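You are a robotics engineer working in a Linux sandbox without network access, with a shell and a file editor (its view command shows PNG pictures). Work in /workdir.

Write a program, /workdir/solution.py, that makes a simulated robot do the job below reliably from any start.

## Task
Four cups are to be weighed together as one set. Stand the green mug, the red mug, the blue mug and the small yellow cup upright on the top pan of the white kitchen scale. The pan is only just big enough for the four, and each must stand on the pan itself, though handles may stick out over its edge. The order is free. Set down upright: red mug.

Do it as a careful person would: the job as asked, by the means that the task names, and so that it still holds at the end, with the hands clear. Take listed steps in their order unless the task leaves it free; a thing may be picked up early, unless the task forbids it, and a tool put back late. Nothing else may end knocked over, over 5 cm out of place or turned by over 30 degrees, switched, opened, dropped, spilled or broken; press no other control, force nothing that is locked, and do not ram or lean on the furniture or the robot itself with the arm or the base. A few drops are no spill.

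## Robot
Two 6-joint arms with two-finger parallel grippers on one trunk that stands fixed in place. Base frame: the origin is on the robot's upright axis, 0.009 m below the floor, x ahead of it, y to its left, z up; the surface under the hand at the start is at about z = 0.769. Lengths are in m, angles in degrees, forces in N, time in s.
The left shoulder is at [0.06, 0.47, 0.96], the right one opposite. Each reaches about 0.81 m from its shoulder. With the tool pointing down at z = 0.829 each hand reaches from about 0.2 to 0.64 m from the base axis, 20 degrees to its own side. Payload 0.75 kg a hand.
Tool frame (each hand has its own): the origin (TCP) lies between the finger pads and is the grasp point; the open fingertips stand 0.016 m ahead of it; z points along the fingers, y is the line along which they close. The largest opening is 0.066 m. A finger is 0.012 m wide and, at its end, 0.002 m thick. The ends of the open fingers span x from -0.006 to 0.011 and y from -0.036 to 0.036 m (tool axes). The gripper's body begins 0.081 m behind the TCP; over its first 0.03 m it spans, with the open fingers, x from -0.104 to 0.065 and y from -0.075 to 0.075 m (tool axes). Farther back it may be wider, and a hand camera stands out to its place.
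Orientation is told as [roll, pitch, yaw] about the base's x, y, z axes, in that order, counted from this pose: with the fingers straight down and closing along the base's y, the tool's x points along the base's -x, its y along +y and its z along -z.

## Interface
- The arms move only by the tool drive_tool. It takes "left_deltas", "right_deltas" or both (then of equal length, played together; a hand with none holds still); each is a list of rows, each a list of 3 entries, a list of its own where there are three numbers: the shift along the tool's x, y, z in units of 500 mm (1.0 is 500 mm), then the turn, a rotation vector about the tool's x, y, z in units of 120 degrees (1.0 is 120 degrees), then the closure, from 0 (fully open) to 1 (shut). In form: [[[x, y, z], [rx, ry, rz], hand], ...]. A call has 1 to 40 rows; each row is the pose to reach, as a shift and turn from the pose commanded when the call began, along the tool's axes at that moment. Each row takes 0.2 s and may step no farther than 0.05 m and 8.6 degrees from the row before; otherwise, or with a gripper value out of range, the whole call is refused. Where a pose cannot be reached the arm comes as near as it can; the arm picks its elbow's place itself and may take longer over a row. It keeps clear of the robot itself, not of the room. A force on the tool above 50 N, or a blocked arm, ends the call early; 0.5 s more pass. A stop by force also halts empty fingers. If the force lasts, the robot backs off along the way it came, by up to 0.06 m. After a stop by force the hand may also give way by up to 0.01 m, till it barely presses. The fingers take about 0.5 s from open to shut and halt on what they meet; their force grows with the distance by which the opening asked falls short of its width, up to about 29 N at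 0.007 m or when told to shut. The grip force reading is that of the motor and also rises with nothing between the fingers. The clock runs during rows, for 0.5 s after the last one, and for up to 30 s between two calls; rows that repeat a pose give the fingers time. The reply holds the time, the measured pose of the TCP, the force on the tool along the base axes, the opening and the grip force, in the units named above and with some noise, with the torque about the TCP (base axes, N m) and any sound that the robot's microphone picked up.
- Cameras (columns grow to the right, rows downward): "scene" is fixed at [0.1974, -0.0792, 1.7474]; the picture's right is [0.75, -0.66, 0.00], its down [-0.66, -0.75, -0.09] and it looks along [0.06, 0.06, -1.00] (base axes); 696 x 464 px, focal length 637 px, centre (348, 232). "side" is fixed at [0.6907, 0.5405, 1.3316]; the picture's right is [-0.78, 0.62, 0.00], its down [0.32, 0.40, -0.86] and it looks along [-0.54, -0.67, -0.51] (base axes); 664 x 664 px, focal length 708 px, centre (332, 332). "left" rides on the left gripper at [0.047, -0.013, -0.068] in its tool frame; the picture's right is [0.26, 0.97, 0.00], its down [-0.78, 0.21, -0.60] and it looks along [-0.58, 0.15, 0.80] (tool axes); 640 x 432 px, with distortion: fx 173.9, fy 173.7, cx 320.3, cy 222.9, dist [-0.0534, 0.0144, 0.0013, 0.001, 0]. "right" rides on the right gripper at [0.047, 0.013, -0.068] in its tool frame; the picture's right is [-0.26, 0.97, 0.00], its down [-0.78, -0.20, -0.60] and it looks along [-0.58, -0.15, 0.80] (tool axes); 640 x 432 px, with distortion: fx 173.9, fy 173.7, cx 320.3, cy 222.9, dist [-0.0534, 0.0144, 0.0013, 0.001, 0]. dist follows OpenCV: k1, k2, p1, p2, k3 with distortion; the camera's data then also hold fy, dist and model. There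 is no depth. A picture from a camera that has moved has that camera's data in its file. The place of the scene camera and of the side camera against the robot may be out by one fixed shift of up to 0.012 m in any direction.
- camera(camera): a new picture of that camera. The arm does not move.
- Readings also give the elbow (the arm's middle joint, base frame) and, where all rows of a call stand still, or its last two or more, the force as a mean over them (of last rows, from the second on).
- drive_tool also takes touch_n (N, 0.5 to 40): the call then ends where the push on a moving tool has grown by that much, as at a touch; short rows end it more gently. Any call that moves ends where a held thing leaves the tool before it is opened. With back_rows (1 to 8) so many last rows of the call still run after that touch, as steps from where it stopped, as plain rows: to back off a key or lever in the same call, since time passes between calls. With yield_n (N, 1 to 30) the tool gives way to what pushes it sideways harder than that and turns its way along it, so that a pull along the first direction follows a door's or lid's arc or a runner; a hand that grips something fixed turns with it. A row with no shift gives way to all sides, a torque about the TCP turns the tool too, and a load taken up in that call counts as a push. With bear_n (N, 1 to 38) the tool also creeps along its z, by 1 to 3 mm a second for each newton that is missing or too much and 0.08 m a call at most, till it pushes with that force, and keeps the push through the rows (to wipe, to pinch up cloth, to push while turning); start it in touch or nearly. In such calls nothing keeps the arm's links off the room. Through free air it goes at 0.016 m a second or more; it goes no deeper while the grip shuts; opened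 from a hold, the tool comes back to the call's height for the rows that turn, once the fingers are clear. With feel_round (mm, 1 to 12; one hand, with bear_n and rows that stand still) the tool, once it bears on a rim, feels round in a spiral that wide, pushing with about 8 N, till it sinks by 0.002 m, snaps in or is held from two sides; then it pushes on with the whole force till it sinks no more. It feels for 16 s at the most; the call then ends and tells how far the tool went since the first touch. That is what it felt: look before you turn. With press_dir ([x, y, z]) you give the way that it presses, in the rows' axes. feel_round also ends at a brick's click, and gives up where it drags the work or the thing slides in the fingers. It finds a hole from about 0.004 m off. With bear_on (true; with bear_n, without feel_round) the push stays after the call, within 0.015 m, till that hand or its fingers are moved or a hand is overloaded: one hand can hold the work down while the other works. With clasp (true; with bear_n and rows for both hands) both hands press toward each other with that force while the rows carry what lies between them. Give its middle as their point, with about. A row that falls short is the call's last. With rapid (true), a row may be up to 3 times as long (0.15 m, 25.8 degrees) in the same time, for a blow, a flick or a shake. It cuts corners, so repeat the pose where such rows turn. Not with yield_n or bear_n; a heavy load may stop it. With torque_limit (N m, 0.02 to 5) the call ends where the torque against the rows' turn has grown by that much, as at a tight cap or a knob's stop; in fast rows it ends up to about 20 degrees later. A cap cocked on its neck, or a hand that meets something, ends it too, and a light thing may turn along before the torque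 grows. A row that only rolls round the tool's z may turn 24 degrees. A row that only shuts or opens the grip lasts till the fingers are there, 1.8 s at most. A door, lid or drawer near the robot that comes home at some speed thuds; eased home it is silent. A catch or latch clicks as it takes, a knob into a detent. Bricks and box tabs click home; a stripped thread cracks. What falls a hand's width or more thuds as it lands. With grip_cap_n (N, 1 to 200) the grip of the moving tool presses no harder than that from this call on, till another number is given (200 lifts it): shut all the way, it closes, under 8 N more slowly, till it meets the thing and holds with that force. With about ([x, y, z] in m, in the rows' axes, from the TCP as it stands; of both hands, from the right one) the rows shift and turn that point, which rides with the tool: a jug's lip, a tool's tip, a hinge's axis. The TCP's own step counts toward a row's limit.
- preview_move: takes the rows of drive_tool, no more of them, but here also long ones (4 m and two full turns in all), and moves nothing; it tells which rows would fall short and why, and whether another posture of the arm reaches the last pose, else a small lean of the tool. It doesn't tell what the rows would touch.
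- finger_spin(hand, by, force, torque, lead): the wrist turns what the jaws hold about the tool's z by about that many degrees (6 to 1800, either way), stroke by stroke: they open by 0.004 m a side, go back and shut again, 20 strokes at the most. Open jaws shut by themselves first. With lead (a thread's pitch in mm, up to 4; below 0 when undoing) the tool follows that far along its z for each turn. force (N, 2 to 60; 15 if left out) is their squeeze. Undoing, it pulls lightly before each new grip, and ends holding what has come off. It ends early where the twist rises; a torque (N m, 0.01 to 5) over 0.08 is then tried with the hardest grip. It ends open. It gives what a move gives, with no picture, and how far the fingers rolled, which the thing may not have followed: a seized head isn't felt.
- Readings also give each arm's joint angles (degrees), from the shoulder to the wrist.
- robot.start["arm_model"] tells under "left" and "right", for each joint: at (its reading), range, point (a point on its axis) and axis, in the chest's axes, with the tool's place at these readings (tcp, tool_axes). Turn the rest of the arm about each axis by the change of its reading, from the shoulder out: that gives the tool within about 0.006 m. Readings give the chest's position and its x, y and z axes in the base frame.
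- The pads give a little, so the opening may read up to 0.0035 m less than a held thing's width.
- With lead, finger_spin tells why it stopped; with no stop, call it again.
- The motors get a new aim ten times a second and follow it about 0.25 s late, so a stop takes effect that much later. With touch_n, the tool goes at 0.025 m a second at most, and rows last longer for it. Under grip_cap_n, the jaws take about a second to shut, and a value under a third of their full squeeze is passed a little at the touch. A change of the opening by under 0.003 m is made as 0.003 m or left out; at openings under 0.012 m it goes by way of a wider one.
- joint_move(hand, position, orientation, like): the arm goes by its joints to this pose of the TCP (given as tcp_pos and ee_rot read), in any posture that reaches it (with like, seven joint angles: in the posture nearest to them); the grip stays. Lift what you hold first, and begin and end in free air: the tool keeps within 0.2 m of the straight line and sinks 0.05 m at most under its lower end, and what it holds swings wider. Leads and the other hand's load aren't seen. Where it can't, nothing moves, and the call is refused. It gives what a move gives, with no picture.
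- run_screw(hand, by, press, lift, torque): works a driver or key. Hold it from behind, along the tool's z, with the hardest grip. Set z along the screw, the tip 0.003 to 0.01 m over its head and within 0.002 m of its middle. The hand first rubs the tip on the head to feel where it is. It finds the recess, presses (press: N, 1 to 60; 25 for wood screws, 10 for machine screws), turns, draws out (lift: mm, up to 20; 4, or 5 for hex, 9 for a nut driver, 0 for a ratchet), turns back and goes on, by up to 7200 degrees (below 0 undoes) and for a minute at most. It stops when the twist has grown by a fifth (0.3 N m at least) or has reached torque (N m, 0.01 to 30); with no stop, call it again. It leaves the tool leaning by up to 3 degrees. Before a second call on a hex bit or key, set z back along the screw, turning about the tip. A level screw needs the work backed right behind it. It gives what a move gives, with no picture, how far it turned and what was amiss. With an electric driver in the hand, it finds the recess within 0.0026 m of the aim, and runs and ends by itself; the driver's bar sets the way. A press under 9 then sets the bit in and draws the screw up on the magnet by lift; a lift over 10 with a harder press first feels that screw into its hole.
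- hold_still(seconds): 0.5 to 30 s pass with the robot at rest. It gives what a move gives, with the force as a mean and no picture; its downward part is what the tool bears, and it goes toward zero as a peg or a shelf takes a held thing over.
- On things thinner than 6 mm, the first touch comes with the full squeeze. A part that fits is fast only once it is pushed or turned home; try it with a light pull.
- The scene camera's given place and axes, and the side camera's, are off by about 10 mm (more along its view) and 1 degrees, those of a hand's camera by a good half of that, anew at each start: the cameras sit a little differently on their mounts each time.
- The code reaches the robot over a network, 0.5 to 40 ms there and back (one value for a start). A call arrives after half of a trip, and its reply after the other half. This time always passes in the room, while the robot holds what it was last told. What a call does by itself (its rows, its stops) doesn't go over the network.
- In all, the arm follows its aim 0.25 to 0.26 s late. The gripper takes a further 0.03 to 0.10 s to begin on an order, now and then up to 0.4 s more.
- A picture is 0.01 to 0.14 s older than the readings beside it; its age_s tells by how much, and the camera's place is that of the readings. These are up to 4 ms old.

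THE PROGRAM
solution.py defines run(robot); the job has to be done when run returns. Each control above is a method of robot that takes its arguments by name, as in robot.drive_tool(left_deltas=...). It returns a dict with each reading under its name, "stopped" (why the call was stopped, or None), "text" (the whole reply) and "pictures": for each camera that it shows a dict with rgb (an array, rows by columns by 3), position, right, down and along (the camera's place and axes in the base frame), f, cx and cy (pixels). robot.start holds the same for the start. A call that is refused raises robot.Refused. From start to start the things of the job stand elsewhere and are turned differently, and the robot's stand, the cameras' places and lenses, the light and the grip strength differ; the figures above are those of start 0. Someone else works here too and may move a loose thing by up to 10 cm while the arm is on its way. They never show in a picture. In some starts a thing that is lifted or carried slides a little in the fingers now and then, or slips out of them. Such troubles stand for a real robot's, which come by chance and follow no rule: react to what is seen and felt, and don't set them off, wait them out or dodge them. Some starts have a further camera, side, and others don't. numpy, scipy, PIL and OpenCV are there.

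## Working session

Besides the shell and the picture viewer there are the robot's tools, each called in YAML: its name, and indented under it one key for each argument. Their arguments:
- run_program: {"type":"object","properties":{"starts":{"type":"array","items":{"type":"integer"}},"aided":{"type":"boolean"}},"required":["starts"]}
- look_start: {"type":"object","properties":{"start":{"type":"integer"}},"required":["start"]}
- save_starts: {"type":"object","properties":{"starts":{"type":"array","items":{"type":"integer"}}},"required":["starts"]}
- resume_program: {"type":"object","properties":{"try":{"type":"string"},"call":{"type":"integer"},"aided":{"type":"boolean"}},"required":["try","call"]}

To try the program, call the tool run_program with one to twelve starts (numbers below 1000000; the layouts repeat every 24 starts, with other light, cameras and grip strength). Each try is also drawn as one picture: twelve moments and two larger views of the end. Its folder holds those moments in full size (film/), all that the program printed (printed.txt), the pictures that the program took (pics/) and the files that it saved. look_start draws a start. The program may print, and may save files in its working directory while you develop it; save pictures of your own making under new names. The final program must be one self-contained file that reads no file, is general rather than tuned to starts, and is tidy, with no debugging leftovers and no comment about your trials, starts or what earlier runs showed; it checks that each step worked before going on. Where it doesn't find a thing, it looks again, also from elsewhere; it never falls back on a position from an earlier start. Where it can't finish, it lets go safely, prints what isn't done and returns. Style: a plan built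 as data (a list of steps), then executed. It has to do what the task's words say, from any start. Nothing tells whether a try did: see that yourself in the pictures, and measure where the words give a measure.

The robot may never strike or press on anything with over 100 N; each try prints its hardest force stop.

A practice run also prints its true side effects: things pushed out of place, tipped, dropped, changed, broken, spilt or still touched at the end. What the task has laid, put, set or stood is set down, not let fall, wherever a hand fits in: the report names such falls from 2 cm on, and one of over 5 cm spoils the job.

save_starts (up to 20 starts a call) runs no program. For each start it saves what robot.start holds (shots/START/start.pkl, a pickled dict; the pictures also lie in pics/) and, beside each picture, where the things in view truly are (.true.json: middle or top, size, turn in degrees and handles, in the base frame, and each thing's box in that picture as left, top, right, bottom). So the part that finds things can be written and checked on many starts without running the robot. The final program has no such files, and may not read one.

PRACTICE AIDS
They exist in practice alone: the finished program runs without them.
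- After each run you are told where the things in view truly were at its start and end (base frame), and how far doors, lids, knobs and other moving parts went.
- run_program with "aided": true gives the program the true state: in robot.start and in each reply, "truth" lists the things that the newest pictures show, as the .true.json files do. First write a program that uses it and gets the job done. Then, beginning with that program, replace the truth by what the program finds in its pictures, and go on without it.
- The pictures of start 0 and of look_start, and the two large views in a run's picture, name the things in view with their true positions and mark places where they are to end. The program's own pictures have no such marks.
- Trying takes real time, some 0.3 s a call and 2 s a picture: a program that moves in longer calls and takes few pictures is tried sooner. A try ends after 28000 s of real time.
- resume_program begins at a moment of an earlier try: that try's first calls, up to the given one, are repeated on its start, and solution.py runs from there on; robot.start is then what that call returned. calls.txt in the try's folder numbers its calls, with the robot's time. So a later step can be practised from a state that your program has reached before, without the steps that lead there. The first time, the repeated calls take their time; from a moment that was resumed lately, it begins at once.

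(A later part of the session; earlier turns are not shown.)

View /workdir/runs/038_start178/film.png

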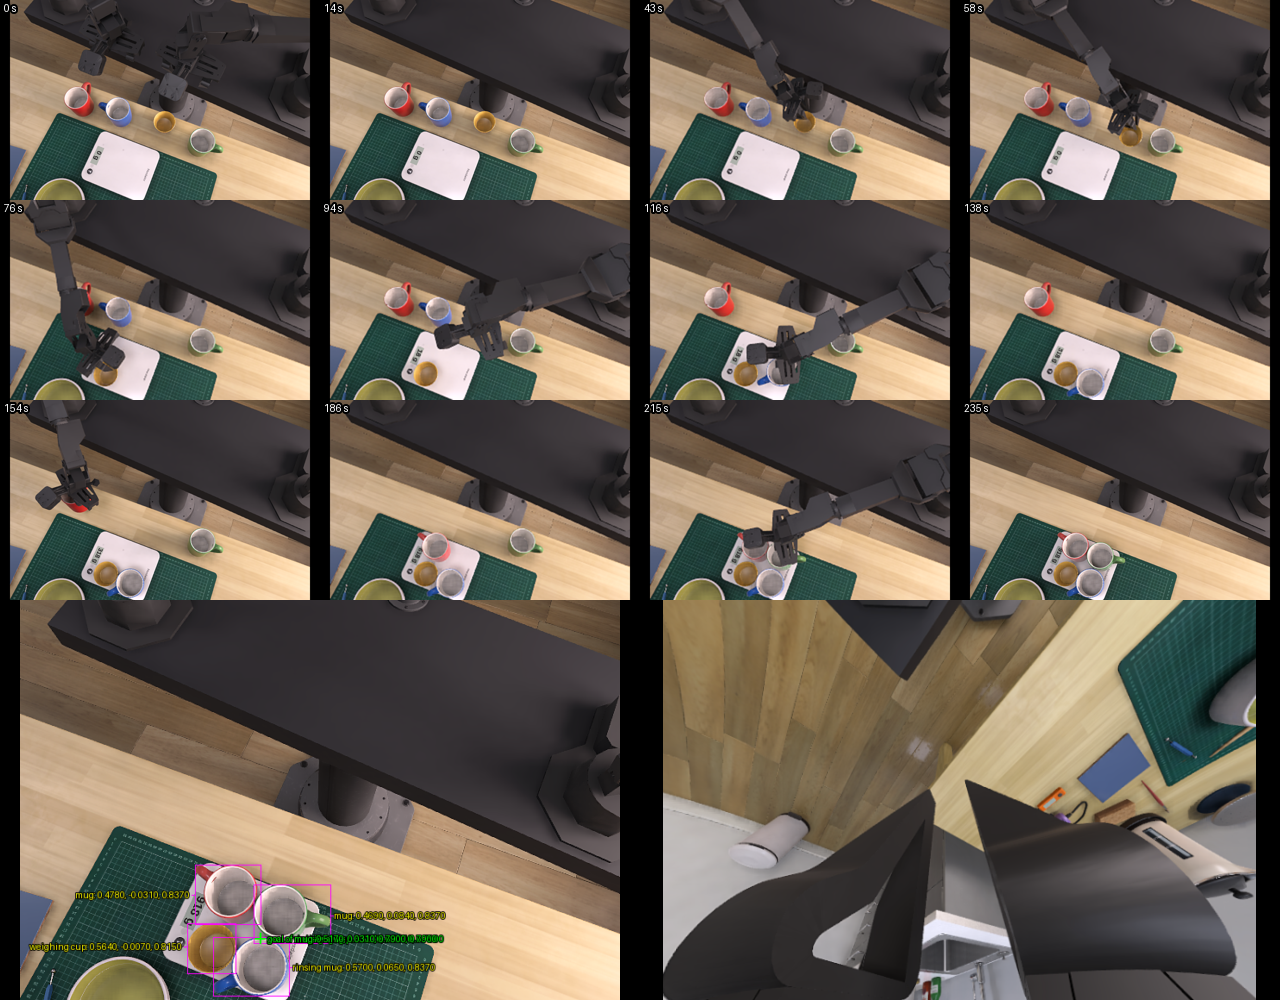

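run_program:
  starts: [182,183,184,185,186,187,188,189,190,191,192,193]
  aided: false

```text
start 182: the program ran to its end; ended at 227 s after 129 calls; force stops 0; side effects: none; picture: runs/039_start182/film.png
truly, at the start (base frame, m): weighing cup middle [0.289, 0.02, 0.786], turned -179.0 degrees; kitchen scale pan top [0.433, -0.049, 0.782], turned 0.0 degrees; rinsing mug middle [0.278, -0.156, 0.808], turned -90.0 degrees; mug middle [0.279, -0.306, 0.808], turned -90.0 degrees; mug middle [0.278, 0.17, 0.808], turned 90.0 degrees; kitchen scale middle [0.433, -0.067, 0.773], turned 0.0 degrees; kitchen scale tare button middle [0.488, -0.153, 0.783], slid to -0.0 (shut 0.0, open 0.002); cutting mat middle [0.568, -0.057, 0.762], turned -90.0 degrees; plastic lump middle [0.594, -0.038, 0.769]; white bowl middle [0.637, 0.068, 0.794], turned -90.0 degrees; green bowl middle [0.609, -0.187, 0.794], turned -90.0 degrees; ball-ended modelling tool middle [0.663, -0.307, 0.768], turned 18.0 degrees; ceramic tile middle [0.584, -0.457, 0.764], turned -85.0 degrees
truly, at the end (base frame, m): weighing cup middle [0.476, -0.007, 0.807], turned 167.0 degrees; kitchen scale pan top [0.433, -0.049, 0.782], turned 0.0 degrees; rinsing mug middle [0.38, -0.103, 0.829], turned -135.0 degrees; mug middle [0.489, -0.104, 0.829], turned -46.0 degrees; mug middle [0.387, 0.008, 0.829], turned 106.0 degrees; probe thermometer middle [0.51, -0.687, 0.769], turned -90.0 degrees; heat gun middle [0.585, -0.729, 0.79], turned 90.0 degrees
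truly, parts that move: kitchen scale tare button slides from 0 (shut) to 2 (open) mm: -0 at the start, -0 to -0 on the way, -0 at the end; thermometer button slides from 0 (shut) to 2 (open) mm: -0 at the start, -0 to -0 on the way, -0 at the end
All four cups stand on the pan.

start 183: the program ran to its end; ended at 239 s after 130 calls; force stops 0; side effects: none; picture: runs/039_start183/film.png
truly, at the start (base frame, m): weighing cup middle [0.355, 0.105, 0.792], turned -94.0 degrees; kitchen scale pan top [0.507, 0.043, 0.788], turned -4.0 degrees; rinsing mug middle [0.345, -0.052, 0.814], turned -94.0 degrees; mug middle [0.334, -0.202, 0.814], turned -94.0 degrees; mug middle [0.361, 0.239, 0.814], turned -3.0 degrees; kitchen scale tare button middle [0.554, -0.065, 0.789], slid to -0.0 (shut 0.0, open 0.002); kitchen scale middle [0.505, 0.025, 0.779], turned -4.0 degrees; green bowl middle [0.672, -0.107, 0.8], turned -94.0 degrees; cutting mat middle [0.641, 0.026, 0.768], turned -94.0 degrees; plastic lump middle [0.668, 0.043, 0.775]; white bowl middle [0.718, 0.146, 0.8], turned -94.0 degrees
truly, at the end (base frame, m): weighing cup middle [0.546, -0.002, 0.813], turned -83.0 degrees; kitchen scale pan top [0.507, 0.043, 0.788], turned -4.0 degrees; rinsing mug middle [0.452, 0.093, 0.835], turned 163.0 degrees; mug middle [0.462, -0.014, 0.835], turned -91.0 degrees; mug middle [0.566, 0.093, 0.835], turned 43.0 degrees; probe thermometer middle [0.538, -0.598, 0.775], turned -94.0 degrees; heat gun switch middle [0.611, -0.634, 0.829], slid to 0.0 (shut 0.0, open 0.01); heat gun middle [0.61, -0.646, 0.796], turned 86.0 degrees
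truly, parts that move: kitchen scale tare button slides from 0 (shut) to 2 (open) mm: -0 at the start, -0 to -0 on the way, -0 at the end; thermometer button slides from 0 (shut) to 2 (open) mm: -0 at the start, -0 to -0 on the way, -0 at the end; heat gun switch slides from 0 (shut) to 10 (open) mm: 0 at the start, 0 to 0 on the way, 0 at the end
All four cups stand on the pan.

start 184: the program ran to its end; ended at 227 s after 123 calls; force stops 0; side effects: none; picture: runs/039_start184/film.png
truly, at the start (base frame, m): weighing cup middle [0.279, 0.05, 0.783], turned -84.0 degrees; kitchen scale pan top [0.439, 0.015, 0.779], turned 6.0 degrees; rinsing mug middle [0.295, -0.107, 0.805], turned -84.0 degrees; mug middle [0.307, -0.316, 0.805], turned 97.0 degrees; mug middle [0.262, 0.217, 0.805], turned 96.0 degrees; kitchen scale tare button middle [0.504, -0.083, 0.78], slid to -0.0 (shut 0.0, open 0.002); kitchen scale middle [0.44, -0.003, 0.77], turned 6.0 degrees; green bowl middle [0.627, -0.105, 0.791], turned -84.0 degrees; cutting mat middle [0.574, 0.021, 0.759], turned -84.0 degrees; plastic lump middle [0.597, 0.042, 0.766]
truly, at the end (base frame, m): weighing cup middle [0.394, 0.05, 0.804], turned -137.0 degrees; kitchen scale pan top [0.439, 0.015, 0.779], turned 6.0 degrees; rinsing mug middle [0.495, -0.038, 0.826], turned -52.0 degrees; mug middle [0.386, -0.041, 0.826], turned -146.0 degrees; mug middle [0.485, 0.076, 0.826], turned 67.0 degrees; thermometer button middle [0.57, -0.527, 0.774], slid to -0.0 (shut 0.0, open 0.002); probe thermometer middle [0.579, -0.612, 0.766], turned -84.0 degrees
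truly, parts that move: kitchen scale tare button slides from 0 (shut) to 2 (open) mm: -0 at the start, -0 to -0 on the way, -0 at the end; thermometer button slides from 0 (shut) to 2 (open) mm: -0 at the start, -0 to -0 on the way, -0 at the end; heat gun switch slides from 0 (shut) to 10 (open) mm: 0 at the start, 0 to 0 on the way, 0 at the end
All four cups stand on the pan.

start 185: the program ran to its end; ended at 281 s after 141 calls; force stops 0; side effects: none; picture: runs/039_start185/film.png
truly, at the start (base frame, m): weighing cup middle [0.303, -0.054, 0.785], turned -175.0 degrees; kitchen scale pan top [0.461, -0.07, 0.781], turned 3.0 degrees; rinsing mug middle [0.313, -0.185, 0.807], turned -87.0 degrees; mug middle [0.321, -0.334, 0.807], turned -87.0 degrees; mug middle [0.294, 0.141, 0.807], turned 93.0 degrees; kitchen scale tare button middle [0.522, -0.171, 0.782], slid to -0.0 (shut 0.0, open 0.002); kitchen scale middle [0.462, -0.088, 0.772], turned 3.0 degrees; green bowl middle [0.644, -0.198, 0.793], turned -87.0 degrees; cutting mat middle [0.596, -0.071, 0.761], turned -87.0 degrees; plastic lump middle [0.621, -0.05, 0.768]; ball-ended modelling tool middle [0.705, -0.315, 0.767], turned 21.0 degrees
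truly, at the end (base frame, m): weighing cup middle [0.501, -0.025, 0.806], turned -172.0 degrees; kitchen scale pan top [0.461, -0.07, 0.781], turned 3.0 degrees; rinsing mug middle [0.413, -0.128, 0.828], turned -124.0 degrees; mug middle [0.521, -0.121, 0.828], turned -43.0 degrees; mug middle [0.413, -0.015, 0.828], turned 108.0 degrees; probe thermometer middle [0.572, -0.703, 0.768], turned -87.0 degrees
truly, parts that move: kitchen scale tare button slides from 0 (shut) to 2 (open) mm: -0 at the start, -0 to -0 on the way, -0 at the end; thermometer button slides from 0 (shut) to 2 (open) mm: -0 at the start, -0 to -0 on the way, -0 at the end
Planning anew: the right hand does not see the blue cup
All four cups stand on the pan.

start 186: the program ran to its end; ended at 268 s after 137 calls; force stops 0; side effects: none; picture: runs/039_start186/film.png
truly, at the start (base frame, m): weighing cup middle [0.303, 0.055, 0.782], turned -91.0 degrees; kitchen scale pan top [0.457, -0.001, 0.778], turned -1.0 degrees; rinsing mug middle [0.299, -0.103, 0.804], turned -91.0 degrees; mug middle [0.295, -0.253, 0.804], turned -91.0 degrees; mug middle [0.308, 0.167, 0.804], turned -91.0 degrees; kitchen scale tare button middle [0.509, -0.106, 0.779], slid to -0.0 (shut 0.0, open 0.002); kitchen scale middle [0.456, -0.019, 0.769], turned -1.0 degrees; green bowl middle [0.628, -0.143, 0.79], turned -91.0 degrees; cutting mat middle [0.591, -0.012, 0.758], turned -91.0 degrees; ceramic tile middle [0.596, -0.412, 0.76], turned -86.0 degrees; ball-ended modelling tool middle [0.679, -0.265, 0.764], turned 17.0 degrees; plastic lump middle [0.617, 0.006, 0.765]; white bowl middle [0.664, 0.111, 0.79], turned -91.0 degrees; wooden modelling stick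 middle [0.748, -0.146, 0.764], turned -67.0 degrees
truly, at the end (base frame, m): weighing cup middle [0.416, 0.044, 0.803], turned -109.0 degrees; kitchen scale pan top [0.457, -0.001, 0.778], turned -1.0 degrees; rinsing mug middle [0.404, -0.058, 0.825], turned -121.0 degrees; mug middle [0.51, -0.059, 0.825], turned -46.0 degrees; mug middle [0.516, 0.046, 0.825], turned 30.0 degrees; probe thermometer middle [0.515, -0.64, 0.765], turned -91.0 degrees; heat gun middle [0.589, -0.684, 0.786], turned 89.0 degrees
truly, parts that move: kitchen scale tare button slides from 0 (shut) to 2 (open) mm: -0 at the start, -0 to -0 on the way, -0 at the end; thermometer button slides from 0 (shut) to 2 (open) mm: -0 at the start, -0 to -0 on the way, -0 at the end
Planning anew: the blue cup does not stand as it did
All four cups stand on the pan.

start 187: the program ran to its end; ended at 228 s after 125 calls; force stops 0; side effects: none; picture: runs/039_start187/film.png
truly, at the start (base frame, m): weighing cup middle [0.505, -0.507, 0.787], turned 133.0 degrees; kitchen scale pan top [0.547, -0.692, 0.783], turned -47.0 degrees; rinsing mug middle [0.364, -0.65, 0.809], turned -137.0 degrees; mug middle [0.254, -0.751, 0.809], turned -137.0 degrees; mug middle [0.603, -0.429, 0.809], turned 43.0 degrees; kitchen scale middle [0.534, -0.704, 0.774], turned -47.0 degrees
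truly, at the end (base frame, m): weighing cup middle [0.55, -0.633, 0.808], turned 117.0 degrees; kitchen scale pan top [0.547, -0.692, 0.783], turned -47.0 degrees; rinsing mug middle [0.471, -0.692, 0.83], turned -168.0 degrees; mug middle [0.545, -0.769, 0.83], turned -91.0 degrees; mug middle [0.623, -0.696, 0.83], turned -5.0 degrees
truly, parts that move: kitchen scale tare button slides from 0 (shut) to 2 (open) mm: -0 at the start, -0 to -0 on the way, -0 at the end; thermometer button slides from 0 (shut) to 2 (open) mm: -0 at the start, -0 to -0 on the way, -0 at the end
All four cups stand on the pan.

start 188: the program ran to its end; ended at 279 s after 142 calls; force stops 0; side effects: none; picture: runs/039_start188/film.png
truly, at the start (base frame, m): weighing cup middle [0.251, 0.034, 0.778], turned -177.0 degrees; kitchen scale pan top [0.443, 0.039, 0.774], turned 5.0 degrees; rinsing mug middle [0.297, -0.079, 0.8], turned -85.0 degrees; mug middle [0.309, -0.228, 0.8], turned -85.0 degrees; mug middle [0.269, 0.222, 0.8], turned 5.0 degrees; kitchen scale tare button middle [0.506, -0.06, 0.775], slid to -0.0 (shut 0.0, open 0.002); kitchen scale middle [0.444, 0.021, 0.765], turned 5.0 degrees; green bowl middle [0.628, -0.084, 0.786], turned -85.0 degrees; ceramic tile middle [0.625, -0.355, 0.756], turned -80.0 degrees; ball-ended modelling tool middle [0.692, -0.2, 0.76], turned 23.0 degrees; cutting mat middle [0.578, 0.042, 0.754], turned -85.0 degrees; plastic lump middle [0.602, 0.063, 0.761]; white bowl middle [0.637, 0.172, 0.786], turned -85.0 degrees; wooden modelling stick middle [0.748, -0.075, 0.76], turned -61.0 degrees; probe thermometer middle [0.568, -0.59, 0.761], turned -85.0 degrees
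truly, at the end (base frame, m): weighing cup middle [0.4, 0.078, 0.799], turned -142.0 degrees; kitchen scale pan top [0.443, 0.039, 0.774], turned 5.0 degrees; rinsing mug middle [0.498, -0.013, 0.821], turned -54.0 degrees; mug middle [0.407, -0.021, 0.821], turned -84.0 degrees; mug middle [0.493, 0.097, 0.821], turned 49.0 degrees; probe thermometer middle [0.568, -0.59, 0.761], turned -85.0 degrees
truly, parts that move: kitchen scale tare button slides from 0 (shut) to 2 (open) mm: -0 at the start, -0 to -0 on the way, -0 at the end; thermometer button slides from 0 (shut) to 2 (open) mm: -0 at the start, -0 to -0 on the way, -0 at the end
Planning anew: the left hand does not see the green cup
All four cups stand on the pan.

start 189: the program ran to its end; ended at 228 s after 120 calls; force stops 0; side effects: none; picture: runs/039_start189/film.png
truly, at the start (base frame, m): weighing cup middle [0.456, 0.581, 0.789], turned -38.0 degrees; kitchen scale pan top [0.593, 0.671, 0.785], turned 52.0 degrees; rinsing mug middle [0.542, 0.476, 0.811], turned 141.0 degrees; mug middle [0.697, 0.391, 0.811], turned -38.0 degrees; mug middle [0.324, 0.685, 0.811], turned 142.0 degrees; kitchen scale middle [0.607, 0.66, 0.776], turned 52.0 degrees
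truly, at the end (base frame, m): weighing cup middle [0.653, 0.678, 0.81], turned -31.0 degrees; kitchen scale pan top [0.593, 0.671, 0.785], turned 52.0 degrees; rinsing mug middle [0.58, 0.748, 0.832], turned 112.0 degrees; mug middle [0.607, 0.597, 0.832], turned -72.0 degrees; mug middle [0.521, 0.673, 0.832], turned 143.0 degrees
truly, parts that move: kitchen scale tare button slides from 0 (shut) to 2 (open) mm: -0 at the start, -0 to -0 on the way, -0 at the end
All four cups stand on the pan.

start 190: the program ran to its end; ended at 250 s after 143 calls; force stops 0; side effects: none; picture: runs/039_start190/film.png
truly, at the start (base frame, m): weighing cup middle [0.511, -0.516, 0.789], turned -141.0 degrees; kitchen scale pan top [0.567, -0.67, 0.785], turned -51.0 degrees; rinsing mug middle [0.371, -0.603, 0.811], turned -141.0 degrees; mug middle [0.27, -0.708, 0.811], turned -141.0 degrees; mug middle [0.635, -0.415, 0.811], turned 127.0 degrees
truly, at the end (base frame, m): weighing cup middle [0.626, -0.677, 0.81], turned -163.0 degrees; kitchen scale pan top [0.567, -0.67, 0.785], turned -51.0 degrees; rinsing mug middle [0.497, -0.675, 0.832], turned -142.0 degrees; mug middle [0.563, -0.748, 0.832], turned -89.0 degrees; mug middle [0.576, -0.595, 0.832], turned 81.0 degrees
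truly, parts that move: kitchen scale tare button slides from 0 (shut) to 2 (open) mm: -0 at the start, -0 to -0 on the way, -0 at the end
Planning anew: the blue cup has slid in the fingers
All four cups stand on the pan.

start 191: the program ran to its end; ended at 285 s after 153 calls; force stops 0; side effects: none; picture: runs/039_start191/film.png
truly, at the start (base frame, m): weighing cup middle [0.271, 0.084, 0.779], turned -85.0 degrees; kitchen scale pan top [0.43, 0.045, 0.775], turned 5.0 degrees; rinsing mug middle [0.285, -0.073, 0.801], turned -85.0 degrees; mug middle [0.314, -0.221, 0.801], turned -84.0 degrees; mug middle [0.258, 0.251, 0.801], turned 95.0 degrees; kitchen scale tare button middle [0.494, -0.054, 0.776], slid to -0.0 (shut 0.0, open 0.002); kitchen scale middle [0.432, 0.027, 0.766], turned 5.0 degrees; green bowl middle [0.616, -0.078, 0.787], turned -85.0 degrees; cutting mat middle [0.565, 0.048, 0.755], turned -85.0 degrees; plastic lump middle [0.589, 0.069, 0.762]; white bowl middle [0.624, 0.179, 0.787], turned -85.0 degrees; ball-ended modelling tool middle [0.68, -0.193, 0.761], turned 23.0 degrees
truly, at the end (base frame, m): weighing cup middle [0.467, 0.089, 0.8], turned -79.0 degrees; kitchen scale pan top [0.43, 0.045, 0.775], turned 5.0 degrees; rinsing mug middle [0.488, -0.004, 0.822], turned -41.0 degrees; mug middle [0.394, -0.018, 0.822], turned -85.0 degrees; mug middle [0.375, 0.097, 0.822], turned 125.0 degrees; thermometer button middle [0.551, -0.499, 0.77], slid to -0.0 (shut 0.0, open 0.002); probe thermometer middle [0.558, -0.584, 0.762], turned -85.0 degrees; spoon middle [0.527, 0.692, 0.762], turned -4.0 degrees; heat gun switch middle [0.635, -0.608, 0.816], slid to 0.0 (shut 0.0,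 open 0.01)
truly, parts that move: kitchen scale tare button slides from 0 (shut) to 2 (open) mm: -0 at the start, -0 to -0 on the way, -0 at the end; thermometer button slides from 0 (shut) to 2 (open) mm: -0 at the start, -0 to -0 on the way, -0 at the end; heat gun switch slides from 0 (shut) to 10 (open) mm: 0 at the start, 0 to 0 on the way, 0 at the end
Planning anew: the green cup has slid in the fingers
All four cups stand on the pan.

start 192: the program ran to its end; ended at 230 s after 121 calls; force stops 0; side effects: none; picture: runs/039_start192/film.png
truly, at the start (base frame, m): weighing cup middle [0.325, -0.025, 0.794], turned 3.0 degrees; kitchen scale pan top [0.487, -0.036, 0.79], turned 5.0 degrees; rinsing mug middle [0.342, -0.155, 0.817], turned -85.0 degrees; mug middle [0.355, -0.304, 0.817], turned -85.0 degrees; mug middle [0.314, 0.17, 0.817], turned 95.0 degrees; kitchen scale middle [0.489, -0.054, 0.781], turned 5.0 degrees; kitchen scale tare button middle [0.551, -0.134, 0.791], slid to -0.0 (shut 0.0, open 0.002); cutting mat middle [0.622, -0.032, 0.771], turned -85.0 degrees; plastic lump middle [0.646, -0.011, 0.777]; white bowl middle [0.681, 0.099, 0.803], turned -85.0 degrees; green bowl middle [0.674, -0.158, 0.803], turned -85.0 degrees
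truly, at the end (base frame, m): weighing cup middle [0.529, 0.012, 0.815], turned 7.0 degrees; kitchen scale pan top [0.487, -0.036, 0.79], turned 5.0 degrees; rinsing mug middle [0.437, -0.093, 0.838], turned -128.0 degrees; mug middle [0.542, -0.088, 0.838], turned -56.0 degrees; mug middle [0.436, 0.02, 0.838], turned 113.0 degrees
truly, parts that move: kitchen scale tare button slides from 0 (shut) to 2 (open) mm: -0 at the start, -0 to -0 on the way, -0 at the end; thermometer button slides from 0 (shut) to 2 (open) mm: -0 at the start, -0 to -0 on the way, -0 at the end
All four cups stand on the pan.

start 193: the program ran to its end; ended at 234 s after 124 calls; force stops 0; side effects: none; picture: runs/039_start193/film.png
truly, at the start (base frame, m): weighing cup middle [0.534, -0.442, 0.784], turned 41.0 degrees; kitchen scale pan top [0.573, -0.628, 0.78], turned -49.0 degrees; rinsing mug middle [0.391, -0.581, 0.807], turned -139.0 degrees; mug middle [0.278, -0.68, 0.807], turned -139.0 degrees; mug middle [0.637, -0.367, 0.807], turned 41.0 degrees
truly, at the end (base frame, m): weighing cup middle [0.578, -0.57, 0.805], turned 22.0 degrees; kitchen scale pan top [0.573, -0.628, 0.78], turned -49.0 degrees; rinsing mug middle [0.499, -0.631, 0.828], turned -152.0 degrees; mug middle [0.57, -0.705, 0.828], turned -92.0 degrees; mug middle [0.652, -0.635, 0.828], turned -3.0 degrees
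truly, parts that move: kitchen scale tare button slides from 0 (shut) to 2 (open) mm: -0 at the start, -0 to -0 on the way, -0 at the end
All four cups stand on the pan.
```

```bash
cd /workdir && cmp solution.py dev/final_038.py && echo "same as tested build" && python -m py_compile solution.py && echo compiles && wc -l solution.py && grep -nE "open\(|pickle|truth|imwrite|\.save\(|np\.load|imread" solution.py; ls -d */ ; ls -t tries 2>/dev/null | head -30
```

```text
same as tested build
compiles
1899 solution.py
893:    before, fits = world.save(), []
897:        fits.append((sum(part.matched for part in support.values()), world.save(), support))
926:    before, known = world.save(), name in world.found
959:    cup, before = world.hold.cup, world.save()
963:        belief = world.save()
993:    before = world.save()
__pycache__/
dev/
pics/
runs/
shots/
src/
start0/
```

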